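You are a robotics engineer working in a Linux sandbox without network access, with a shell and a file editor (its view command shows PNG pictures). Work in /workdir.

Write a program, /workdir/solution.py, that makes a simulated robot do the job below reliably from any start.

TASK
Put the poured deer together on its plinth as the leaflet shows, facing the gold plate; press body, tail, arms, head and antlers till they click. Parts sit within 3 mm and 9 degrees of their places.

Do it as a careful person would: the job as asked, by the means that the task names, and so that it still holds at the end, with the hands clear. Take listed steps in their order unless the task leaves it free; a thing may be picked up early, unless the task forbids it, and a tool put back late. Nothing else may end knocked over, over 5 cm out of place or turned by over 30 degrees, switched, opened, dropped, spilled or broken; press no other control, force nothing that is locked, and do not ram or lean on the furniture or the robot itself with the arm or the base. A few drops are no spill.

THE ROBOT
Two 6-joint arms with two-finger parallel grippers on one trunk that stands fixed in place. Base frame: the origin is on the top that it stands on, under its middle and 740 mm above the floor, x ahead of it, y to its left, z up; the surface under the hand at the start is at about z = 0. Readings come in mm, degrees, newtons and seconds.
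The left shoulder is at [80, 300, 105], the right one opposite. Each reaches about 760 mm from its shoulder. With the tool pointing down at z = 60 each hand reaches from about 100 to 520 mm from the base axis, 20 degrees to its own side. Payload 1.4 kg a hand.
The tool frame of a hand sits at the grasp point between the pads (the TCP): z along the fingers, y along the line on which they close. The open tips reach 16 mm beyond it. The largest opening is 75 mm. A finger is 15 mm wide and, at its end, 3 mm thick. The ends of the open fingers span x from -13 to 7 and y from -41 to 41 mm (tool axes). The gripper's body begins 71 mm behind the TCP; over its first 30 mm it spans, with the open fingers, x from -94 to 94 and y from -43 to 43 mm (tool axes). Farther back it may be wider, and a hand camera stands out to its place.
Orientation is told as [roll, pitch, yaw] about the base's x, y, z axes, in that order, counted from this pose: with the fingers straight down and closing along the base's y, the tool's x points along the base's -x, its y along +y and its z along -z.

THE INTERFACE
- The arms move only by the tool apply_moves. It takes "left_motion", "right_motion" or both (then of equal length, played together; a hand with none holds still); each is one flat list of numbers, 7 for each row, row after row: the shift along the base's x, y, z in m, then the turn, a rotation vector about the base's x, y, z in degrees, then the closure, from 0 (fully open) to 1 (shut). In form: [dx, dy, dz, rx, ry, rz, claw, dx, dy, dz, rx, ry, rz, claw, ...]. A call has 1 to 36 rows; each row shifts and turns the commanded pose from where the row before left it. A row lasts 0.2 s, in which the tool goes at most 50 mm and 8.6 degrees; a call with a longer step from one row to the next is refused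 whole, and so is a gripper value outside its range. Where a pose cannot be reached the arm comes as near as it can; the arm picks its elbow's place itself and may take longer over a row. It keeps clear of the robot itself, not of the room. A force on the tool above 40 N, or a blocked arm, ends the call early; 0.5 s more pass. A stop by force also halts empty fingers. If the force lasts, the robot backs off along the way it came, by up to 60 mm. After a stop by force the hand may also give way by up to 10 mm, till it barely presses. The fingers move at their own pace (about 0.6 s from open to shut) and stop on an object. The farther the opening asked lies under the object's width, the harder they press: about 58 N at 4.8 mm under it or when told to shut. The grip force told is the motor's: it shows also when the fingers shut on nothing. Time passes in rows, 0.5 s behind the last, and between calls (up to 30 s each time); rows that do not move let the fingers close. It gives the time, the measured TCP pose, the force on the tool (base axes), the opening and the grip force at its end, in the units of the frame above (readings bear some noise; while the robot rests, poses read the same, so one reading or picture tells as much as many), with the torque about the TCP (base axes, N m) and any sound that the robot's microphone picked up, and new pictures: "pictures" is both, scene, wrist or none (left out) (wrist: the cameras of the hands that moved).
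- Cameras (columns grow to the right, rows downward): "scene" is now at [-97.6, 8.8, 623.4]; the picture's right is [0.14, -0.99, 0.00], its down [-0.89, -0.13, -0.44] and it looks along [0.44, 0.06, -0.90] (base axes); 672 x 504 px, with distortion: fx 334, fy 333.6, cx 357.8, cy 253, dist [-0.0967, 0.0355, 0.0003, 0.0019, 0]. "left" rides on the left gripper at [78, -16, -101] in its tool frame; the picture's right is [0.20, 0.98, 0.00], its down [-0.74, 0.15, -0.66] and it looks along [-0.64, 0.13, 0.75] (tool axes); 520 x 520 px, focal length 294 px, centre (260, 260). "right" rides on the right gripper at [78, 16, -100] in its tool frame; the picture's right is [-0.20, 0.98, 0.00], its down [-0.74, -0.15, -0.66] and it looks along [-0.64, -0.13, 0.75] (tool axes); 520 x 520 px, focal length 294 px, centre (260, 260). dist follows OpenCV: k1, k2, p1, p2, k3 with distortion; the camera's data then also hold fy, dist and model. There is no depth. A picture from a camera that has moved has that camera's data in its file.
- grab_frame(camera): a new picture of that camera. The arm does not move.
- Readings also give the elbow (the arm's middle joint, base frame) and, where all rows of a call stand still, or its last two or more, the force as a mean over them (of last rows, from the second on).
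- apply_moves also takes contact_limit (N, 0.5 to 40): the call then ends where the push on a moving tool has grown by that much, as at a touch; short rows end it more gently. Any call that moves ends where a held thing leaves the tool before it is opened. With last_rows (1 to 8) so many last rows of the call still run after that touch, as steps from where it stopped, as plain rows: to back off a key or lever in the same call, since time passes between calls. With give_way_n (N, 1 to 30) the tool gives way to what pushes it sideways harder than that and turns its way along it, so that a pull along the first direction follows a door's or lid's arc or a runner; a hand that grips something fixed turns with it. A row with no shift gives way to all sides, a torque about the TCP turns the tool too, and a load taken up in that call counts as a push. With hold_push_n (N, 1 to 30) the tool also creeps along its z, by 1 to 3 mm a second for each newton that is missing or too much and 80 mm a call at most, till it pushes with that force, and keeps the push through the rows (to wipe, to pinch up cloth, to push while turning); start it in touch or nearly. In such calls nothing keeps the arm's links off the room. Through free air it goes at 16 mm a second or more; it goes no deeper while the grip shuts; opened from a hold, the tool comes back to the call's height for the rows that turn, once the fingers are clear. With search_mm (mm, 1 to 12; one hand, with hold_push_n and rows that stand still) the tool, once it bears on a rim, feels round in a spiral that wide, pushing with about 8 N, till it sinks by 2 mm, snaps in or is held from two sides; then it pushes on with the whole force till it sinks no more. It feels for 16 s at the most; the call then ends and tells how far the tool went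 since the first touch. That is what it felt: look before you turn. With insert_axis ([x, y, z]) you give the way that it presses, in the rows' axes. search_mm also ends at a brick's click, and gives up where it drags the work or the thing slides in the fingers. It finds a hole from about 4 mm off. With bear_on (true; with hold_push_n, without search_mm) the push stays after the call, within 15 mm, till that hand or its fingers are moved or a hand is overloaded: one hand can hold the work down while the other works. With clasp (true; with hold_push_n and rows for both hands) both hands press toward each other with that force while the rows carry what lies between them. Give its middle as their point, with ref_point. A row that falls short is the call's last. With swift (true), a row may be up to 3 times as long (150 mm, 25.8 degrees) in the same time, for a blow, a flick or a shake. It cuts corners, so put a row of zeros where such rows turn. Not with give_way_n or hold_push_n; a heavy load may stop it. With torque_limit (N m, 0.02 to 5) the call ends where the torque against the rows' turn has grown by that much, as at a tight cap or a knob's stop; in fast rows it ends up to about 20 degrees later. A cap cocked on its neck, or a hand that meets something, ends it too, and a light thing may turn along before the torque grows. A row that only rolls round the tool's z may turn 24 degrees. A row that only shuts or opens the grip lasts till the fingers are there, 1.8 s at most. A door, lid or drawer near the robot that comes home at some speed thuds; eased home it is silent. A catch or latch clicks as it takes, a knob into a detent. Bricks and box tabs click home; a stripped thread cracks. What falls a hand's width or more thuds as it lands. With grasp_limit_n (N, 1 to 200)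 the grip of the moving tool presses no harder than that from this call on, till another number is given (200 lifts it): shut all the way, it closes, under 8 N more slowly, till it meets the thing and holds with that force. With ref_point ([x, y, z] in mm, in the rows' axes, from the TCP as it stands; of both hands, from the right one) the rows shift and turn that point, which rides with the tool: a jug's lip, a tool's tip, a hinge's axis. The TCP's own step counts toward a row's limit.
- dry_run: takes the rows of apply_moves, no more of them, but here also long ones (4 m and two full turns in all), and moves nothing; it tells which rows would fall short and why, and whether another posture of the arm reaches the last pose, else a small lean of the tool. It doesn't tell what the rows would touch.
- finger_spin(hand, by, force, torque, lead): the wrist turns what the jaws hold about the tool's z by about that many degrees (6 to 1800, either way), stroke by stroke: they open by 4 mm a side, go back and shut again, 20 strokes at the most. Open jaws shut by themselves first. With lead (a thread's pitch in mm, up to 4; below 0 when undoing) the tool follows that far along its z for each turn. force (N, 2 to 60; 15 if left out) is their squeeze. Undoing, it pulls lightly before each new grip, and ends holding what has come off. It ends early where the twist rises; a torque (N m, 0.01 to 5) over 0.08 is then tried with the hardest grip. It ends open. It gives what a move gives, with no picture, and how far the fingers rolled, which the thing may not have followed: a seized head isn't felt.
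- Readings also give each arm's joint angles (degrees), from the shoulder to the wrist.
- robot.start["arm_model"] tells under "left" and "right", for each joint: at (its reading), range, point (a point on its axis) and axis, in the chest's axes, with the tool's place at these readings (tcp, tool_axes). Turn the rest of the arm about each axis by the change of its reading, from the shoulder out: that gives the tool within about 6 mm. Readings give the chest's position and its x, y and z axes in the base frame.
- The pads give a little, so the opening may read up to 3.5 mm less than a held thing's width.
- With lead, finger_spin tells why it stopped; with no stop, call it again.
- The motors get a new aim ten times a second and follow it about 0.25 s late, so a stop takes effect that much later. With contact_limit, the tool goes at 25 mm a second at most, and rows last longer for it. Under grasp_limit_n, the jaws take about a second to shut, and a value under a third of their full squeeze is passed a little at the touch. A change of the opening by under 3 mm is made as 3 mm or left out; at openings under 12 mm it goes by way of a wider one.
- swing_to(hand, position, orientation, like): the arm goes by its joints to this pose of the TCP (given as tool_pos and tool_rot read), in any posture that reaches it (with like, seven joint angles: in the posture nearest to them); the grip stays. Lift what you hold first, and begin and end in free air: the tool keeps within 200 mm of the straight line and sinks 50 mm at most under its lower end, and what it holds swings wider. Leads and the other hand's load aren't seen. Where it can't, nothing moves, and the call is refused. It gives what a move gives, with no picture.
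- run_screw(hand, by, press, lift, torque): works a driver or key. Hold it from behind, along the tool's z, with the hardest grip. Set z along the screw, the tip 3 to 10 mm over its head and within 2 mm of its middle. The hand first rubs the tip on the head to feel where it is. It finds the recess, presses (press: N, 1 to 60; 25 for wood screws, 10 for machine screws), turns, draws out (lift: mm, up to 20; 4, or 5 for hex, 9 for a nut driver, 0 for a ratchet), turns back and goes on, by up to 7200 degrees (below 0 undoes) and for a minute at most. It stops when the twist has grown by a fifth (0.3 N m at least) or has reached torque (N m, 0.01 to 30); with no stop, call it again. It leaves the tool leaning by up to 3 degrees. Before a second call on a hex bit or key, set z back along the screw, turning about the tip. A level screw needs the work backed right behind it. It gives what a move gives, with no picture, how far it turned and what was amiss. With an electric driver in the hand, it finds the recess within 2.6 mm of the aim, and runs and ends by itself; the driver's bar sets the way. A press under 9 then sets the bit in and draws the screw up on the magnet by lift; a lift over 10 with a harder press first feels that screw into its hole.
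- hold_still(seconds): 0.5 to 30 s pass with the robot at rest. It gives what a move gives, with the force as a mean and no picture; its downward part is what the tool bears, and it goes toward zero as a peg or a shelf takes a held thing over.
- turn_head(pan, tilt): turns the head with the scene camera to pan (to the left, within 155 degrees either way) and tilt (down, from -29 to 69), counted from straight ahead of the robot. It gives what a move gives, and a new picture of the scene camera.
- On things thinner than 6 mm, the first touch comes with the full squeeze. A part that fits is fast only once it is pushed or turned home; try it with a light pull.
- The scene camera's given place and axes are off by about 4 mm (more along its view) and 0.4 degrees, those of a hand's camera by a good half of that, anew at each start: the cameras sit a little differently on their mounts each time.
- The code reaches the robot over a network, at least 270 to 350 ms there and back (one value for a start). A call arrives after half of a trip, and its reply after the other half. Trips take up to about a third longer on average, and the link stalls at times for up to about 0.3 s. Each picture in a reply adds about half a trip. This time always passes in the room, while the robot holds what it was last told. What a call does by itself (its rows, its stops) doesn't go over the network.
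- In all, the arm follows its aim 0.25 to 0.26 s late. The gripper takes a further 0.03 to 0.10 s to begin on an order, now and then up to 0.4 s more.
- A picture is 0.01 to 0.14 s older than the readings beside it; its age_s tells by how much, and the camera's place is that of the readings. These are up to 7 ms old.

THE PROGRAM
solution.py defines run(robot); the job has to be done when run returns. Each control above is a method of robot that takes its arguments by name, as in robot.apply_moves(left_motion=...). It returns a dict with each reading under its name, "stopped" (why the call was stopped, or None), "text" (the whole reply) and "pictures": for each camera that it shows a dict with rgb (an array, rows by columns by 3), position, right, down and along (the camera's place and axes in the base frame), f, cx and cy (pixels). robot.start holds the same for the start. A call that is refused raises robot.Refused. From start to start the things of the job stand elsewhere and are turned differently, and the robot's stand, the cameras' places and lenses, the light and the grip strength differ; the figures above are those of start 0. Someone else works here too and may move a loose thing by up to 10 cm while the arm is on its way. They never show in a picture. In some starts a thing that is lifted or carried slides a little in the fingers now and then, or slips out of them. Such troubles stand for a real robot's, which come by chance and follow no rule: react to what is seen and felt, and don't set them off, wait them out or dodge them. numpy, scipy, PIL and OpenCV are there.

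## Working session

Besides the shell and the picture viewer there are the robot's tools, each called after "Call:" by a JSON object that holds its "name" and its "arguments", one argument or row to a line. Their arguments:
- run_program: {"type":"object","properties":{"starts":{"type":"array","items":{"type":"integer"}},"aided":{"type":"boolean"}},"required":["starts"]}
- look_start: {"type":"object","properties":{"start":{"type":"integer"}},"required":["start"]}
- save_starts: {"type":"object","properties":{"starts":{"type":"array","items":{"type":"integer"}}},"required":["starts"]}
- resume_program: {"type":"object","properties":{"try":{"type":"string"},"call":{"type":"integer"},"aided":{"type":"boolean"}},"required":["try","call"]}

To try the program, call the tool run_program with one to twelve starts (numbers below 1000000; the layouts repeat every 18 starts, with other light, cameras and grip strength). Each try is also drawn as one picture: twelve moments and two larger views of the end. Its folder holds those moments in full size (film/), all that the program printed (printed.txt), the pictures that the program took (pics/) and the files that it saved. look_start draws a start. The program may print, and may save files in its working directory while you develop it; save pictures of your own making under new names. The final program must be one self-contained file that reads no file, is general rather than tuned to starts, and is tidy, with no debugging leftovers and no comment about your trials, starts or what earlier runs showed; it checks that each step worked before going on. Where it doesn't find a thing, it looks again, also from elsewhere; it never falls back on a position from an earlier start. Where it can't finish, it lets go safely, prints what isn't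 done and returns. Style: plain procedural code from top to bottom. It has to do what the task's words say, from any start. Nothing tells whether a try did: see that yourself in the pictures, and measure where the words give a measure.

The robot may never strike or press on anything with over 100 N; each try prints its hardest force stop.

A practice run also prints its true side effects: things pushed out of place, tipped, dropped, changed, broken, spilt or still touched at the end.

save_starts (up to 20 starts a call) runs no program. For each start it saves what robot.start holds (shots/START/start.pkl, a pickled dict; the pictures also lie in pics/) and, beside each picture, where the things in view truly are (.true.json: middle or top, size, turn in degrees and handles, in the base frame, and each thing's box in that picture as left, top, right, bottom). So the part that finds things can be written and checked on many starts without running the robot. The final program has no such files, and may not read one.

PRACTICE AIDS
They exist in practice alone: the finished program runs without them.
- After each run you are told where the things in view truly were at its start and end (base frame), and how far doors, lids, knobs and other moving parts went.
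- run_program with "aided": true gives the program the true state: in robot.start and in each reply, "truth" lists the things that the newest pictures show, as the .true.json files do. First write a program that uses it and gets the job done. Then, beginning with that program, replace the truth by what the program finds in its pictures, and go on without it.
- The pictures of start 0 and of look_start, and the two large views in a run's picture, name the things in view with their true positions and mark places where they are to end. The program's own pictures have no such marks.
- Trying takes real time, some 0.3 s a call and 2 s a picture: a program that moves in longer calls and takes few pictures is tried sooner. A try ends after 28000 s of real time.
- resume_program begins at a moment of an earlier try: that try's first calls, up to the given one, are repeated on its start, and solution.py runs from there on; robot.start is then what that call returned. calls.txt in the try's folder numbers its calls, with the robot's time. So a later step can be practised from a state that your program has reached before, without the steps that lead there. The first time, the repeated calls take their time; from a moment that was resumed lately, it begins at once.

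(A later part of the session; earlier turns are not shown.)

```bash
cd /workdir && cat src/50_room.py src/52_finding.py src/55_grasps.py
```

```text
# ---------------------------------------------------------------- keeping clear

BOOTH = (790, 670)


def distance_field(shape):
    """A grid of distances from a shape, below zero inside it."""
    step = max(2.0, np.ptp(shape["corners"], axis=0).max() / 70)
    low, high = shape["corners"].min(0) - 14, shape["corners"].max(0) + 14 + step
    grid = np.stack(np.meshgrid(*[np.arange(a, b, step) for a, b in zip(low, high)], indexing="ij"), -1).astype(np.float32)
    values = np.full(grid.shape[:3], np.inf, np.float32)
    for piece in shape["pieces"]:
        if piece["planes"] is not None:
            planes = piece["planes"].astype(np.float32)
            for layer, points in zip(values, grid):
                np.minimum(layer, (points @ planes[:, :3].T + planes[:, 3]).max(-1), out=layer)
    return {"low": low, "high": grid[-1, -1, -1], "step": step, "values": values}


FIELDS = {name: distance_field(shape) for name, shape in {**SHAPES, "finger": FINGERS[1], "wrist": WRIST}.items()}


def distance_to(name, local):
    """How far points [n, 3] in a shape's own frame are from it."""
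    field = FIELDS[name]
    inside = np.clip(local, field["low"], field["high"])
    near = map_coordinates(field["values"], ((inside - field["low"]) / field["step"]).T, order=1, mode="nearest")
    return np.where(near > 0, np.hypot(near, np.linalg.norm(local - inside, axis=1)), near)


def carried(T, balls):
    """Balls [m, 4] or [n, m, 4] as the poses T[n] place them."""
    centres = balls[..., :3] @ T[:, :3, :3].transpose(0, 2, 1) + T[:, None, :3, 3]
    return np.concatenate([centres, np.broadcast_to(balls[..., 3:], centres.shape[:2] + (1,))], -1)


def link_balls(hand, q):
    shoulder, elbow, forearm_end, wrist = np.moveaxis(arm_points(hand, q)[0], 1, 0)
    knuckle = elbow + 60 * (about(2, -SIDE[hand] * q[:, 0]) @ about(1, q[:, 1] + q[:, 2] - 90))[..., 2]
    chain = [(shoulder + (elbow - shoulder) * t, 46) for t in (0.3, 0.55, 0.8)] + [(elbow, 55), (knuckle, 55)]
    chain += [(knuckle + (forearm_end - knuckle) * t, 46) for t in (0.25, 0.5, 0.75, 1)]
    return np.stack([np.c_[centre, np.full(len(q), radius)] for centre, radius in chain], 1)


def arm_balls(hand, q, width):
    """Balls [n, m, 4] that fill an arm at the joint angles q[n], with one opening or one for each."""
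    shut = hand_balls(hand, 0)
    balls = shut + np.reshape(width, (-1, 1, 1)) * (hand_balls(hand, 1) - shut)
    balls = np.concatenate([carried(tool_at(hand, q), balls), link_balls(hand, q)], 1)
    return carried(base_error(hand, arm_error(hand))[None], balls.reshape(-1, 4)).reshape(balls.shape)


def gaps_to_things(balls, poses, far=25.0):
    """For each set of balls, the least gap to the table and to the things at poses; far at most."""
    centres, radii = balls[..., :3].reshape(-1, 3), balls[..., 3].ravel()
    gaps = np.minimum(centres[:, 2] - radii, far)
    for name, pose in poses.items():
        corners = apply(pose, SHAPES[name]["corners"])
        low, high = corners.min(0) - far, corners.max(0) + far
        near = np.flatnonzero(centres[:, 2] - radii < high[2])
        near = near[((centres[near] + radii[near, None] > low) & (centres[near] - radii[near, None] < high)).all(1)]
        if len(near):
            gaps[near] = np.minimum(gaps[near], distance_to(name, apply(inverse(pose), centres[near])) - radii[near])
    return gaps.reshape(balls.shape[:2]).min(1)


def gaps_to_fixtures(hand, balls):
    """The least gap to the booth's walls, the head's pole and the feet of the arms, less a safe margin."""
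    x, y, z, radius = np.moveaxis(balls, -1, 0)
    gaps = np.minimum(np.minimum(BOOTH[0] - x, BOOTH[1] - np.abs(y)), np.hypot(x, y) - np.where(z < 110, 65, 50))
    for foot in HANDS:
        off = np.hypot(np.hypot(x - arm_base(foot)[0], y - arm_base(foot)[1]), np.maximum(z - 105, 0)) - 55
        gaps = np.minimum(gaps, np.where((foot == hand) & (radius > 45), np.inf, off))
    return (gaps - radius).min(1)


def gaps_to_hand(balls, width):
    """For each set of balls, given in a tool's frame, the least gap to that hand."""
    x, y, z, radius = np.moveaxis(balls, -1, 0)
    beside = np.stack([x, np.abs(y) - np.reshape(width, (-1, 1)) / 2, z], -1)
    gaps = np.minimum(distance_to("finger", beside.reshape(-1, 3)), distance_to("wrist", balls[..., :3].reshape(-1, 3)) - 6)
    return (gaps.reshape(x.shape) - radius).min(1)


def gaps_to_arm(balls, hand, q, width):
    """For each set of balls, the least gap to an arm at the joint angles q[n] or q[1]."""
    T = base_error(hand, arm_error(hand)) @ tool_at(hand, q)
    gaps = gaps_to_hand(carried(np.linalg.inv(T), balls), width)
    for link in np.moveaxis(link_balls(hand, q), 1, 0):
        off = np.linalg.norm(balls[..., :3] - link[:, None, :3], axis=-1) - balls[..., 3] - link[:, 3:]
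        gaps = np.minimum(gaps, off.min(1) - 12)
    return gaps


def padded(balls):
    """The balls with a margin that grows with their size."""
    return np.concatenate([balls[..., :3], balls[..., 3:] + 0.25 * np.minimum(balls[..., 3:], 20)], -1)


def joints_now(hand):
    return joints_at(hand, pose_of(hand))


def balls_now(hand):
    return arm_balls(hand, joints_now(hand)[None], hands[hand]["width"])[0]


def held_by(hand):
    return next((name for name in things if things[name]["on"] == hand), None)


def free_gaps(hand, q, width):
    """At each of the joint angles q[n], the least gap between the arm with its load and all else, as things stand."""
    balls, load = padded(arm_balls(hand, q, width)), held_by(hand)
    if load:
        points = apply(things[load]["pose"], skin(load)[::max(len(skin(load)) // 150, 1)])
        T = base_error(hand, arm_error(hand)) @ tool_at(hand, q)
        balls = np.concatenate([balls, carried(T, np.c_[points, np.full(len(points), 0.5)])], 1)
    return np.minimum.reduce([gaps_to_things(balls, poses_without(load)), gaps_to_fixtures(hand, balls),
                              gaps_to_arm(balls, other(hand), joints_now(other(hand))[None], hands[other(hand)]["width"])])
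# ---------------------------------------------------------------- finding things


def paint(image, view, points, value, origin=(0, 0)):
    """Fill the outline of points that are given in the camera's frame."""
    if points[:, 2].min() > 10:
        hull = cv2.convexHull((project(view, points) - origin).astype(np.float32))
        outward = hull - hull.mean(0)
        hull -= 0.5 * outward / np.maximum(np.linalg.norm(outward, axis=-1, keepdims=True), 1)
        cv2.fillConvexPoly(image, np.round(hull * 8).astype(np.int32), value, shift=3)


def open_pixels(view, name):
    """1 where neither the robot nor another known thing is in the picture, else 0."""
    back, taken = inverse(view["pose"]), np.zeros(view["rgb"].shape[:2], np.uint8)
    for other_name, pose in poses_without(name).items():
        if other_name != "rack" or kind_of(name) not in PEGGED or not view.get("on rack"):
            corners = apply(back @ pose, SHAPES[other_name]["corners"])
            for piece in SHAPES[other_name]["pieces"]:
                paint(taken, view, corners[piece["index"]], 1)
    for hand in HANDS:
        for shape, _, T in fingers_of(hand):
            corners = apply(back @ pose_of(hand) @ T, shape["corners"])
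            for piece in shape["pieces"]:
                paint(taken, view, corners[piece["index"]], 1)
        for *centre, radius in np.vstack([balls_now(hand)[2 * len(FINGER_BALLS):], (*arm_base(hand), 50)]):
            centre = apply(back, centre)
            if centre[2] > 1.5 * radius and np.hypot(*centre[:2]) < 1.6 * centre[2]:
                size = radius * view["focal"][0] / centre[2]
                cv2.circle(taken, tuple(np.round(project(view, centre)).astype(int).tolist()), int(size), 1, -1)
    return 1.0 - cv2.dilate(taken, np.ones((3, 3), np.uint8)).astype(np.float32)


def evidence_for(view, name):
    """For each colour of a thing, how far each pixel speaks for it (up to 0.5) or against it."""
    free = open_pixels(view, name)
    colours = dict.fromkeys(piece["colour"] for piece in SHAPES[name]["pieces"] if piece["colour"] != "steel")
    likes = {colour: likeness(view["rgb"], colour or colour_of(name)) for colour in colours}
    if "white" in likes:
        grey = view["rgb"].max(2)
        around = cv2.medianBlur(np.clip(grey * 128, 0, 255).astype(np.uint8), 51) / 128
        likes["white"] = np.clip(likes["white"] * 3, 0, 1) * np.clip((grey / (around + 0.02) - 1) / 0.2, 0, 1)
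    return {colour: (free * (like - 0.5) * (1 if colour else -1)).astype(np.float32) for colour, like in likes.items()}


def colour_fit(view, evidence, name, pose, radius):
    """How well a thing at pose explains the picture's colours when shifted by up to radius pixels: gain, area, shift."""
    shape, T = SHAPES[name], inverse(view["pose"]) @ pose
    corners = apply(T, shape["corners"])
    pixels = project(view, corners)
    low, high = np.floor(pixels.min(0)).astype(int), np.ceil(pixels.max(0)).astype(int) + 1
    size = np.array(view["rgb"].shape[1::-1])
    if corners[:, 2].min() < 20 or (high < 0).any() or (low > size).any() or (high - low).max() > 700:
        return -np.inf, 1, np.zeros(2)
    colours, eye = list(evidence), inverse(T)[:3, 3]
    labels = np.zeros((high - low)[::-1], np.uint8)
    main = [piece for piece in shape["pieces"] if piece["colour"] == colours[0]]
    under, over = [], []
    for piece in shape["pieces"]:
        if piece["colour"] in colours[1:]:
            nearest = shape["corners"][piece["index"][np.argmin(corners[piece["index"], 2])]][None]
            enter, leave = ray_span(main[0]["planes"], eye, nearest)
            (under if enter[0] < min(leave[0], 1 - 2 / np.linalg.norm(eye)) else over).append(piece)
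    for piece in under + main + over:
        paint(labels, view, corners[piece["index"]], colours.index(piece["colour"]) + 1, low)
    gain = 0
    for number, colour in enumerate(colours):
        window = cv2.warpAffine(evidence[colour], np.c_[np.eye(2), radius - low], tuple((high - low + 2 * radius).tolist()))
        gain = gain + cv2.matchTemplate(window, (labels == number + 1).astype(np.float32), cv2.TM_CCORR)
    _, best, _, at = cv2.minMaxLoc(gain)
    return best, max((labels > 0).sum(), 1), np.array(at) - radius


def shifted_to(view, name, pose, pixel):
    """The pose slid along the table until the thing's middle shows at the pixel."""
    middle = middle_of(name, pose)
    return frame(pixel_at_height(view, pixel, middle[2]) - middle) @ pose


def fit_on_table(view, evidence, name, poses, radius):
    """The best of the poses, each slid to where it fits best: gain, area and pose."""
    fits = [(*colour_fit(view, evidence, name, pose, radius), pose) for pose in poses]
    gain, area, shift, pose = max(fits, key=lambda fit: fit[0])
    pixel = project(view, apply(inverse(view["pose"]), middle_of(name, pose)))
    return gain, area, shifted_to(view, name, pose, pixel + shift)


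def turned(name, pose, angle):
    middle = middle_of(name, pose)
    return frame(middle) @ standing(0, 0, 0, angle) @ frame(-middle) @ pose


def sightings(view, name, fallen=False):
    """Poses on the table that would explain a patch of the thing's colour, with their merit (0 to 1), best first."""
    evidence, found = evidence_for(view, name), []
    main = evidence[colour_of(name)]
    patches = cv2.morphologyEx((main > 0.05).astype(np.uint8), cv2.MORPH_CLOSE, np.ones((3, 3), np.uint8))
    count, labels, stats, centres = cv2.connectedComponentsWithStats(patches)
    rests = [rest_pose(name, up) for up in RESTS.get(kind_of(name), [UP])]
    for patch in np.argsort(-stats[1:, cv2.CC_STAT_AREA])[:12] + 1:
        first = shifted_to(view, name, rests[0], centres[patch])
        x, y, _ = middle_of(name, first)
        area = colour_fit(view, evidence, name, first, 0)[1]
        on_table = 20 < x < BOOTH[0] and abs(y) < BOOTH[1] and min(np.hypot(x, y), np.hypot(x - 60, abs(y) - 300)) > 70
        if not on_table or not 0.25 < stats[patch, cv2.CC_STAT_AREA] / area < 4:
            continue
        radius, fits = int(0.25 * np.sqrt(area)) + 2, []
        for rest in rests:
            pose = shifted_to(view, name, rest, centres[patch])
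            for angles, within in ((range(0, 360, 60), 2 * radius), (range(0, 360, 15), radius), ((0, -4, 4, -8, 8), 3)):
                round_about = kind_of(name) == "leg" and abs(rest[2, 2]) > 0.9
                poses = [pose] if round_about else [turned(name, pose, angle) for angle in angles]
                gain, area, pose = fit_on_table(view, evidence, name, poses, within)
            for length in (30, 30, 30, 12) if name == "rack" else ():
                gain, area, pose = fit_on_table(view, evidence, name, [pose @ standing(x, 0) for x in (0, -length, length)], 4)
            unusual = rest[2, 2] < 0.99 and kind_of(name) not in PEGGED
            fits.append((gain * (1 - unusual * (0.02 if fallen else 0.25)), area, pose))
        gain, area, pose = max(fits, key=lambda fit: fit[0])
        found.append((2 * gain / max(area, (area + stats[patch, cv2.CC_STAT_AREA]) / 2), pose))
    return sorted(found, key=lambda sighting: -sighting[0])


def sighting_on_rack(view, name):
    """The post and turn in the rack that best explain the part's colour, with their merit."""
    view = {**view, "on rack": True}
    evidence, rack = evidence_for(view, name), pose_of("rack")
    fits = [(*colour_fit(view, evidence, name, rack @ pose, 2)[:2], pose) for pose in post_poses(name)]
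    gain, area, pose = max(fits, key=lambda fit: fit[0])
    return 2 * gain / area, pose


def sighting_of_leaflet(view):
    """The pose at which the rim of the leaflet lies best on edges of the picture, and its merit."""
    grey = np.log(cv2.GaussianBlur(view["rgb"].mean(2), (0, 0), 1.0))
    slopes = np.dstack(np.gradient(grey)[::-1]) * open_pixels(view, "leaflet")[..., None]
    corners = SHAPES["leaflet"]["corners"][[0, 4, 5, 1]]
    rim = np.vstack([np.linspace(a, b, 14)[1:-1] for a, b in zip(corners, np.roll(corners, -1, 0))])
    best, steps = np.array([600.0, 0, -90]), (np.arange(-200, 201, 6), np.arange(-480, 481, 6), np.arange(-36, 37, 2))
    for blur in (1.5, 0.5):
        strength = cv2.GaussianBlur(np.clip(np.abs(slopes) / 0.025, 0, 1).astype(np.float32), (0, 0), blur)
        spots, fits = np.array(list(product(best[0] + steps[0], best[1] + steps[1], [0]))), []
        for yaw in best[2] + steps[2]:
            points = apply(inverse(view["pose"]), spots[:, None] + rim @ about(2, yaw).T)
            met = cv2.remap(strength, project(view, points).astype(np.float32), None, cv2.INTER_LINEAR).reshape(len(spots), 4, -1, 2)
            merit = (met[:, ::2, :, 1].mean((1, 2)) + met[:, 1::2, :, 0].mean((1, 2))) / 2
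            fits.append((merit.max(), np.r_[spots[merit.argmax(), :2], yaw]))
        merit, best = max(fits, key=lambda fit: fit[0])
        steps = (np.arange(-8, 9, 2), np.arange(-8, 9, 2), np.arange(-2, 2.1, 0.5))
    return merit, standing(*best[:2], 0, best[2])
# ---------------------------------------------------------------- grasps


def fan(*azimuths, lean=0):
    """Closing lines across an axis that leans from z toward x; each is the y axis of a frame."""
    return [about(1, lean) @ about(2, azimuth - 90) for azimuth in azimuths]


# Where a thing may be pinched: the point, the lines along which the fingers may close, and what speaks against that pinch.
ALL_ROUND = fan(*range(0, 180, 15))
PINCHES = {
    "plinth": [((0, 0, 48), fan(0), 0)],
    "leg": [((0, 0, 20), ALL_ROUND, 0)],
    "body": [((0, 0, 55), ALL_ROUND, 0), ((0, 0, 30), fan(90), 0.5)],
    "tail": [((0, 3.8, 11), ALL_ROUND, 0), ((0, 3.8, 11), fan(0, lean=20) + fan(0, lean=-20), 0.5)],
    "arm": [((6.3, 0, 5.5), fan(90), 0), ((6.3, 0, 5.5), fan(78, 102), 1), ((20.6, 0, -12.5), fan(90), 1),
            ((21.8, 0, -17), fan(0, 15, -15, 35, -35, lean=-14.8), 1), ((22.8, 0, -21), fan(0, 15, -15, lean=-14.8), 1.5),
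            ((16, 0, -11.5), fan(0, lean=66), 3)],
    "collar": [((0, 0, 7), ALL_ROUND, 0)],
    "head": [((0, 0, 18), [about(0, slant) for slant in (0, 12, -12)], 0), ((0, 0, 18), fan(0), 1)],
    "antler": [((3, 0, 17), fan(90), 0), ((0, 0, 7.5), ALL_ROUND, 0.5), ((6, 0, 31), fan(90), 1), ((13, 0, 23.5), fan(90), 2)],
}
PAD_SPOTS = ((-1, 0, 12), (-2, 0, 6))


@cache
def skin(name, spacing=1.3):
    """Points spread over the surface of a thing."""
    shape, chance, points = SHAPES[name], np.random.default_rng(0), []
    for piece in shape["pieces"]:
        if piece["planes"] is not None:
            corners = shape["corners"][piece["index"]]
            faces = corners[ConvexHull(corners).simplices]
            area = np.linalg.norm(np.cross(faces[:, 1] - faces[:, 0], faces[:, 2] - faces[:, 0]), axis=1) / 2
            chosen = chance.choice(len(faces), int(area.sum() / spacing ** 2), p=area / area.sum())
            points += [corners, np.einsum("nk,nkd->nd", chance.dirichlet((1, 1, 1), len(chosen)), faces[chosen])]
    return np.vstack(points)


def pinch(points):
    """Where the two pads meet a part's skin (tool's frame), and how steeply it slopes there."""
    x, y, z = points.T
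    front, back, inner = (np.interp(-z, -FINGER_CUTS[:, 0], column) for column in FINGER_CUTS.T[1:4])
    inside = np.minimum(np.minimum(FINGER_CUTS[0, 0] - z, front - x), (x - back) * 0.75)
    if (inside > 1.2).sum() < 10 or z.min() < -48:
        return None
    touches, slope = [], 0
    for side in BOTH:
        out = side * y - inner
        touches.append(points[(inside > 0) & (out > out[inside > 0].max() - 0.15)].mean(0))
        slope = max(slope, (out[inside > -1.2].max() - out[inside > 1.2].max()) / 2.4)
    return touches, slope


@cache
def grasps_of(name):
    """Poses of the tool in a part's frame, with the part's width there and a cost."""
    points, found = skin(name), []
    for point, lines, dislike in PINCHES[kind_of(name)]:
        for line, tilt, flip, spot in product(lines, range(-180, 180, 15 if len(lines) > 5 else 10), (0, 180), PAD_SPOTS):
            R = line @ about(1, tilt) @ FINGERS_DOWN @ about(2, flip)
            G = frame(point - R @ spot, R)
            met = pinch(apply(inverse(G), points))
            if met is None:
                continue
            (a, b), slope = met
            askew = np.hypot(*(b - a)[::2]) / (b - a)[1]
            if slope < 0.4 and askew < 0.4 and (b - a)[1] < 66 and np.hypot(*((a + b) / 2 - spot)[::2]) < 12:
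                found.append((G @ frame((0, (a + b)[1] / 2, 0)), (b - a)[1], dislike + 4 * slope + 4 * askew))
    return tuple(np.array(column) for column in zip(*found))
```

```bash
cd /workdir && cat src/60_plans.py src/70_moves.py
```

```text
# ---------------------------------------------------------------- choosing how to bring a part

BACK_OFF, FINGER_GAP, LIFT, FIRM_PUSH = 28, 3.5, 15, 32
TOLLS = {None: 5.0, "rack": 8.0, "hand": 6.0}


def room_at(hand, q):
    return joint_room(q - arm_error(hand)[ZEROS])


def tightness(room, gap):
    """The cost of working with so many degrees to the joints' stops and so many mm to other things."""
    return np.where((room > 3) & (gap > 0.5), np.maximum(12 - room, 0) ** 2 / 40 + np.maximum(4 - gap, 0) ** 2 / 5, np.inf)


def stance_costs(hand, name, poses, grasps, widths, lift, wanted=True):
    """What it costs to take or leave a part at each of the poses with each wanted grasp; inf where that can't be done."""
    costs = np.full((len(poses), len(grasps)), np.inf)
    T = np.array(poses)[:, None] @ grasps[None]
    lowest = T[..., 2, 3] + 15 * T[..., 2, 2] - np.abs(T[..., 2, 1]) * (widths / 2 + FINGER_GAP)
    k, g = np.nonzero((T[..., 2, 2] < 0.1) & (lowest > 1) & wanted)
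    T = T[k, g]
    q = np.stack([joints_at(hand, S) for S in (T, raised(T, lift), backed(T, BACK_OFF / 2), backed(T, BACK_OFF))], 1)
    room, gap, around = room_at(hand, q).min(1), np.full(len(T), 25.0), poses_without(name)
    for station in range(4):
        left = np.flatnonzero(np.isfinite(tightness(room, gap)))
        for some in (left[i:i + 2000] for i in range(0, len(left), 2000)):
            balls = padded(arm_balls(hand, q[some, station], widths[g[some]] + 2 * FINGER_GAP * (station != 1)))
            gap[some] = np.minimum.reduce([gap[some], gaps_to_things(balls, around, 8), gaps_to_fixtures(hand, balls)])
    costs[k, g] = tightness(room, gap) + (np.degrees(np.arccos(np.clip(-T[:, 2, 2], -1, 1))) / 45) ** 2
    return costs


def pressing_costs(hand, name, grasps):
    """What speaks against pressing a part home with each grasp: a wrist that can't bear it, or a pinch far from the peg."""
    q = joints_at(hand, pose_of(PLACES[name][0]) @ PLACES[name][1] @ grasps)
    aside = np.linalg.norm((grasps @ (-1.5, 0, 9, 1))[:, :2], axis=1)
    return np.maximum(FIRM_PUSH - hardest_push(hand, q, np.linalg.inv(grasps)[:, :3, 3]), 0) / 3 + np.maximum(aside - 12, 0)


def final_costs(hand, name, grasps, widths, early=True):
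    """The poses on its host in which a part may be let go (early: before it clicks), and what each costs with each grasp."""
    (host, pose), kind = PLACES[name], kind_of(name)
    poses = [pose @ standing(0, 0, 0, yaw) for yaw in range(0, 360, 15)] if kind == "leg" else [pose, raised(pose, CATCH)][:1 + early]
    costs = stance_costs(hand, name, [pose_of(host) @ pose for pose in poses], grasps, widths, MOUTH[kind] + 6)
    if kind in CLICKING:
        costs[0] += pressing_costs(hand, name, grasps)
    if kind != "leg":
        costs[1:] += 2.5
    return poses, costs


def free_spots(name):
    """Clear spots on the table: one between the arms and one before each."""
    grid = np.array(list(product(range(150, 440, 15), range(-390, 400, 15), [20])), float)
    gaps = np.min([distance_to(thing, apply(inverse(pose), grid)) for thing, pose in poses_without(name).items()], axis=0)
    gaps = np.minimum(gaps, np.hypot(grid[:, 0] - 60, np.abs(grid[:, 1]) - 300) - 70)
    needed = np.abs(SHAPES[name]["corners"][:, :2]).max() + 15
    spots = [np.argmax(np.minimum(gaps, needed + 50) - 0.25 * np.linalg.norm(grid[:, :2] - wish, axis=1))
             for wish in ((240, 0), (300, 200), (300, -200))]
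    return [grid[i, :2] for i in dict.fromkeys(spots) if gaps[i] > needed]


def waiting_poses(name):
    """Where a part can be put down for a new grasp: pairs of a carrier and a pose on it."""
    rests = [rest_pose(name, up) for up in {"arm": RESTS["arm"], "antler": [], "tail": []}.get(kind_of(name), [UP])]
    poses = [(None, standing(*spot, 0, yaw) @ rest) for rest in rests for spot in free_spots(name) for yaw in range(0, 360, 20 * len(rests))]
    if kind_of(name) in PEGGED:
        taken = [things[part]["pose"][0, 3] for part in things if things[part]["on"] == "rack" and part != name]
        poses += [("rack", pose) for pose in post_poses(name) if all(abs(pose[0, 3] - x) > 20 for x in taken)]
    return poses


def passing_costs(giver, grasps, widths, giving, taking):
    """What it costs to pass a part from each of the grasps giving to each of the grasps taking, as far as the hands go."""
    costs = np.full((len(giving), len(taking)), np.inf)
    between = np.linalg.inv(grasps[giving])[:, None] @ grasps[taking][None]
    a, b = np.nonzero(between[..., 2, 2] < 0.5)
    shut = padded(hand_balls(other(giver), 0))
    spread = hand_balls(other(giver), 1) - hand_balls(other(giver), 0)
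    gap = np.full(len(a), 25.0)
    for giver_back, taker_back in ((0, 0), (0, 14), (14, 0)):
        left = np.flatnonzero(gap > 1.5)
        for some in (left[i:i + 2000] for i in range(0, len(left), 2000)):
            T = raised(backed(between[a[some], b[some]], taker_back), giver_back)
            balls = shut + (widths[taking[b[some]], None, None] + 2 * FINGER_GAP * (giver_back == 0)) * spread
            gap[some] = np.minimum(gap[some], gaps_to_hand(carried(T, balls), widths[giving[a[some]]] + 2 * FINGER_GAP * (giver_back > 0)))
    costs[a, b] = tightness(90, gap - 1)
    return costs


@cache
def meeting_candidates():
    chance, T = np.random.default_rng(0), np.tile(np.eye(4), (20000, 1, 1))
    T[:, :3, :3] = Rotation.random(len(T), random_state=chance).as_matrix()
    T[:, :3, 3] = chance.uniform((170, -200, 70), (480, 200, 300), (len(T), 3))
    return T


def meeting_pose(name, giver, holds, widths):
    """A pose of the part at which both hands can work freely; holds and widths are the giver's, then the taker's."""
    poses, room = meeting_candidates(), np.full(len(meeting_candidates()), 25.0)
    pair = list(zip((giver, other(giver)), holds, widths))
    for (hand, grasp, _), back in product(pair, (0, 45)):
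        room = np.minimum(room, room_at(hand, joints_at(hand, backed(poses @ grasp, back))))
        poses, room = poses[room > 6], room[room > 6]
    poses, room = poses[:600], room[:600]
    if not len(poses):
        return None
    gap, around = np.full(len(poses), 30.0), poses_without(name)
    for (hand, grasp, width), (partner, its_grasp, its_width) in (pair, pair[::-1]):
        for back in (0, 45):
            balls = padded(arm_balls(hand, joints_at(hand, backed(poses @ grasp, back)), width + 2 * FINGER_GAP))
            apart = gaps_to_arm(balls[:, -12:], partner, joints_at(partner, poses @ its_grasp), its_width)
            gap = np.minimum.reduce([gap, gaps_to_things(balls, around, 30), gaps_to_fixtures(hand, balls), apart + 10])
    over = np.min([np.linalg.norm(poses[:, :2, 3] - pose[:2, 3], axis=1) for pose in around.values()], axis=0)
    costs = np.where(gap > 12, -room / 8 - gap / 12 + poses[:, 2, 3] / 120 - np.minimum(over, 90) / 90, np.inf)
    return poses[costs.argmin()] if np.isfinite(costs.min()) else None


def cheapest(costs, count):
    order = np.argsort(costs)[:count]
    return order[np.isfinite(costs[order])]


def shunning_costs(hand, grasps, shunned):
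    """Grasps that are like those of plans that failed cost more."""
    return sum(3.0 * (np.abs(grasps - plan["grasp"])[:, :3, :3].max((1, 2)) < 0.3) for plan in shunned if plan["hand"] == hand)


def plan_press(name, shunned):
    """The best hand and grasp for pressing home a part that stands in its place."""
    grasps, widths, dislike = grasps_of(name)
    costs = np.array([stance_costs(hand, name, [pose_of(name)], grasps, widths, -CATCH)[0] + dislike
                      + 2 * pressing_costs(hand, name, grasps) + shunning_costs(hand, grasps, shunned) for hand in HANDS])
    side, number = np.unravel_index(costs.argmin(), costs.shape)
    if np.isfinite(costs.min()):
        return {"hand": HANDS[side], "grasp": grasps[number], "width": widths[number], "cost": costs.min(), "to": None}
    return None


def plan_carry(name, shunned):
    """The cheapest way to bring a part to its place. Gives its first carry: hand, grasp, and where the part goes next."""
    grasps, widths, dislike = grasps_of(name)
    holder, host = things[name]["on"], PLACES[name][0]
    if holder in HANDS:
        grasps = np.concatenate([grasps, [inverse(things[name]["pose"])]])
        widths, dislike = np.r_[widths, things[name]["width"]], np.r_[dislike, np.inf]
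        start = {hand: np.r_[np.full(len(dislike) - 1, np.inf), 0 if hand == holder else np.inf] for hand in HANDS}
    else:
        start = {hand: stance_costs(hand, name, [pose_of(name)], grasps, widths, LIFT)[0] + dislike for hand in HANDS}
    start = {hand: start[hand] + shunning_costs(hand, grasps, shunned) for hand in HANDS}

    # For each hand and grasp: what the rest of the way costs, and what comes next on it.
    to_go = {hand: np.full(len(grasps), np.inf) for hand in HANDS}
    onward = {hand: [None] * len(grasps) for hand in HANDS}

    def offer(hand, numbers, costs, moves):
        if costs.size:
            for number, cost, move in zip(numbers, costs.min(1), costs.argmin(1)):
                if cost < to_go[hand][number]:
                    to_go[hand][number], onward[hand][number] = cost, moves[move]

    def best_cost():
        return min((start[hand] + to_go[hand]).min() for hand in HANDS)

    every = np.arange(len(grasps))
    for hand in HANDS:
        finals, costs = final_costs(hand, name, grasps, widths)
        offer(hand, every, costs.T, [{"to": host, "pose": pose} for pose in finals])
    stops, stance = waiting_poses(name), {}
    for depth in range(3):
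        if best_cost() < min(TOLLS.values()) * (depth + 1) + 1.5:
            break
        ahead = {hand: to_go[hand] + dislike + shunning_costs(hand, grasps, shunned) for hand in HANDS}
        for hand in HANDS:
            if depth < 2:
                wanted = np.isfinite(start[hand]) | np.isfinite(ahead[hand]) | (depth > 0)
                stance[hand] = stance_costs(hand, name, [pose_of(on) @ pose for on, pose in stops], grasps, widths, LIFT, wanted)
        after = np.min([(stance[hand] + ahead[hand]).min(1) for hand in HANDS], axis=0) + [TOLLS[on] for on, _ in stops]
        for hand in HANDS:
            offer(hand, every, stance[hand].T + after, [{"to": on, "pose": pose} for on, pose in stops])
            giving, taking = cheapest(start[hand], 80), cheapest(ahead[other(hand)], 40 if depth == 0 else 400)
            if depth == 0 and kind_of(name) in PEGGED:
                giving = np.union1d(giving, cheapest(dislike, 1200))
            costs = passing_costs(hand, grasps, widths, giving, taking) + ahead[other(hand)][taking] + TOLLS["hand"]
            offer(hand, giving, costs, [{"to": other(hand), "hold": grasps[g], "span": widths[g]} for g in taking])

    for _ in range(30):
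        if not np.isfinite(best_cost()):
            break
        hand = min(HANDS, key=lambda hand: (start[hand] + to_go[hand]).min())
        number = np.argmin(start[hand] + to_go[hand])
        plan = {"hand": hand, "grasp": grasps[number], "width": widths[number], "cost": best_cost(), **onward[hand][number]}
        if plan["to"] in HANDS:
            plan["pose"] = meeting_pose(name, hand, (plan["grasp"], plan["hold"]), (plan["width"], plan["span"]))
        if plan["pose"] is not None:
            return plan
        start[hand][number] = np.inf
    return None


def assembly_cost(plinth):
    """What it would cost to bring home the parts that are hard to reach, with the plinth at that pose."""
    as_they_are, cost = dict(things), 0
    things["plinth"] = {"on": None, "pose": plinth}
    for name, (host, pose) in PLACES.items():
        if kind_of(name) in CLICKING:
            grasps, widths, dislike = grasps_of(name)
            cost += min(20, *((final_costs(hand, name, grasps, widths, early=False)[1] + dislike).min() for hand in HANDS))
        things[name] = {"on": host, "pose": pose}
    things.clear()
    things.update(as_they_are)
    return cost


def plan_plinth():
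    """Where the arms can hardly build on the plinth as it stands: a carry that shifts and turns it a little. Else None."""
    grasps, widths, _ = grasps_of("plinth")
    start, around = pose_of("plinth"), poses_without("plinth")
    rim = np.c_[ring(8, 53), np.zeros(48)]
    least_gap = min(gaps_to_things(carried(start[None], rim + (0, 0, 22, 0)), around, 30)[0], 20)
    taking = {hand: stance_costs(hand, "plinth", [start], grasps, widths, LIFT)[0] for hand in HANDS}
    best, least = None, assembly_cost(start) - 6
    for angle, yaw in product(range(0, 360, 45), (-22, 0, 22)) if least > 8 else ():
        pose = frame(about(2, angle) @ (38, 0, 0)) @ start @ standing(0, 0, 0, yaw)
        if gaps_to_things(carried(pose[None], rim + (0, 0, 22, 0)), around, 30)[0] < least_gap:
            continue
        costs = np.array([taking[hand] + stance_costs(hand, "plinth", [pose], grasps, widths, LIFT)[0] for hand in HANDS])
        cost = assembly_cost(pose) + costs.min() / 2 if np.isfinite(costs.min()) else np.inf
        if cost < least:
            side, number = np.unravel_index(costs.argmin(), costs.shape)
            best, least = {"hand": HANDS[side], "grasp": grasps[number], "width": widths[number], "to": None, "pose": pose}, cost
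    return best
# ---------------------------------------------------------------- moving

ROW_MM, ROW_DEGREES, MOST_ROWS, OPENING = 36, 7, 36, 75
PARKED = np.array([-55.0, -25, 100, 60, 90, 0])
REST = np.zeros(6)


class Trouble(Exception):
    """A step did not work as it should."""


def row(hand, step):
    return [float(x) for x in (*np.divide(step[:3], 1000), *step[3:], hands[hand]["closure"])]


def motion(hand, steps):
    return {hand + "_motion": [x for step in steps for x in row(hand, step)]}


def noted(reply):
    for hand in HANDS:
        hands[hand]["read"], hands[hand]["width"] = read_pose(reply, hand), reply[hand + "_grip_width"]
    return reply


def drive(robot, hand, steps, **options):
    """Play rows that each shift and turn the hand by one of the steps."""
    return noted(robot.apply_moves(**motion(hand, steps), **options))


def steps_along(hand, q):
    """The steps from the hand's present pose through the true joint angles q[n]."""
    poses = [hands[hand]["read"]] + [reading_at(hand, angles) for angles in q]
    return [difference(b, a) for a, b in zip(poses, poses[1:])]


def follow(robot, hand, q):
    """Move through the joint angles q[n] in free air."""
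    for first in range(0, len(q), MOST_ROWS):
        reply = drive(robot, hand, steps_along(hand, q[first:first + MOST_ROWS]))
        if reply["stopped"] or "out of reach" in reply["text"]:
            raise Trouble(f"the {hand} arm stopped on its way: {reply['stopped'] or 'out of reach'}")


def joint_line(hand, a, b, mm, degrees):
    """Joint angles from after a up to b, in even steps no longer than so many mm and degrees at the tool."""
    T = tool_at(hand, np.linspace(a, b, 9))
    shift = np.linalg.norm(np.diff(T[:, :3, 3], axis=0), axis=1).max()
    swing = Rotation.from_matrix(T[1:, :3, :3] @ T[:-1, :3, :3].transpose(0, 2, 1)).magnitude().max()
    return np.linspace(a, b, int(8 * max(shift / mm, np.degrees(swing) / degrees)) + 2)[1:]


def straight_line(hand, T, mm):
    """Joint angles that take the tool straight to T in steps no longer than mm."""
    start = pose_of(hand)
    way = difference(T, start)
    count = int(max(np.linalg.norm(way[:3]) / mm, np.linalg.norm(way[3:]) / min(mm / 2, ROW_DEGREES))) + 1
    q = joints_at(hand, np.array([nudged(start, way * i / count) for i in range(1, count + 1)]))
    if room_at(hand, q[-1]) < 0:
        raise Trouble(f"the {hand} arm does not reach that far")
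    return q


def glide(robot, hand, T, mm=10):
    follow(robot, hand, straight_line(hand, T, mm))


def settle(robot, hand, T, within=0.35):
    """Bring the tool to T in spite of the joints' friction."""
    for gain in (1, 1, 0.8, 0.8, 0.6, 0.6):
        miss = difference(T, pose_of(hand))
        if np.linalg.norm(miss * (1, 1, 0.5, 0.5, 0.5, 0.3)) < within:
            break
        glide(robot, hand, nudged(pose_of(hand), gain * miss), 5)


def set_opening(robot, hand, width):
    closure = float(np.clip(1 - width / OPENING, 0, 1))
    if closure != hands[hand]["closure"]:
        hands[hand]["closure"] = closure
        return drive(robot, hand, [REST])


def route(hand, goal):
    """The corners of a clear way in joint space from where the arm is to goal, or None."""
    start, width = joints_now(hand), hands[hand]["width"]
    nodes = [start, goal]
    for q in (start, goal):
        T = base_error(hand, arm_error(hand)) @ tool_at(hand, q)
        nodes += [joints_at(hand, raised(backed(T, back), up)) for back, up in ((0, 25), (0, 60), (0, 120), (25, 0), (60, 0), (50, 60))]
        nodes += [q + (0, -lift, bend, 0, 0, 0) for lift, bend in ((8, 0), (20, 0), (20, 15), (40, 25))]
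    spare = np.random.default_rng(0).uniform((-60, -40, 60, -10, 60, -60), (70, 20, 130, 75, 120, 60), (40, 6))
    nodes = np.vstack([nodes, PARKED, spare])
    gaps = free_gaps(hand, nodes, width)
    usable = (room_at(hand, nodes) > 2) & (gaps > np.minimum(gaps[:2].min() + 2, 12))
    usable[:2] = True
    nodes, gaps = nodes[usable], gaps[usable]
    lengths = np.linalg.norm((nodes[:, None] - nodes[None]) * (1, 1, 1, 0.6, 0.6, 0.3), axis=-1) + 8
    clear = set()
    for _ in range(150):
        before = dijkstra(lengths, indices=0, return_predecessors=True)[1]
        if before[1] < 0:
            break
        way = [1]
        while way[0]:
            way.insert(0, before[way[0]])
        for a, b in zip(way, way[1:]):
            if (a, b) not in clear:
                q = joint_line(hand, nodes[a], nodes[b], 7, 2.5)
                gone = np.arange(1, len(q) + 1)
                needed = np.minimum(np.minimum(gaps[a] + gone, gaps[b] + gone[::-1] - 1) - 1.5, 12)
                if (free_gaps(hand, q, width) < needed).any():
                    lengths[a, b] = lengths[b, a] = np.inf
                    break
                clear.add((a, b))
        else:
            return nodes[way]
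    return None


def travel(robot, hand, goal):
    """Take the arm to the joint angles goal on a way that is clear of everything."""
    if np.abs(goal - joints_now(hand)).max() < 1:
        return
    corners = route(hand, goal)
    if corners is None:
        raise Trouble(f"no clear way for the {hand} arm")
    rows = []
    for a, b in zip(corners, corners[1:]):
        q = np.vstack([a, joint_line(hand, a, b, ROW_MM, ROW_DEGREES)])
        rows += [0.7 * q[0] + 0.3 * q[1], *(q[:-1] + q[1:])[1:] / 2, 0.2 * q[-2] + 0.8 * q[-1], q[-1]]
    follow(robot, hand, rows)


def open_in_the_clear(robot, hand, width):
    """Change the opening where the fingers can't catch anything by it."""
    widths = np.linspace(hands[hand]["width"], width, 6)
    spots = [joints_now(hand) - (0, lift, 0, 0, 0, 0) for lift in (0, 8, 16, 30)]
    clear = (q for q in spots if room_at(hand, q) > 0 and free_gaps(hand, np.tile(q, (6, 1)), widths).min() > 8)
    travel(robot, hand, next(clear, PARKED))
    set_opening(robot, hand, width)


def park(robot, hand):
    if np.abs(PARKED - joints_now(hand)).max() > 10:
        travel(robot, hand, PARKED)
```

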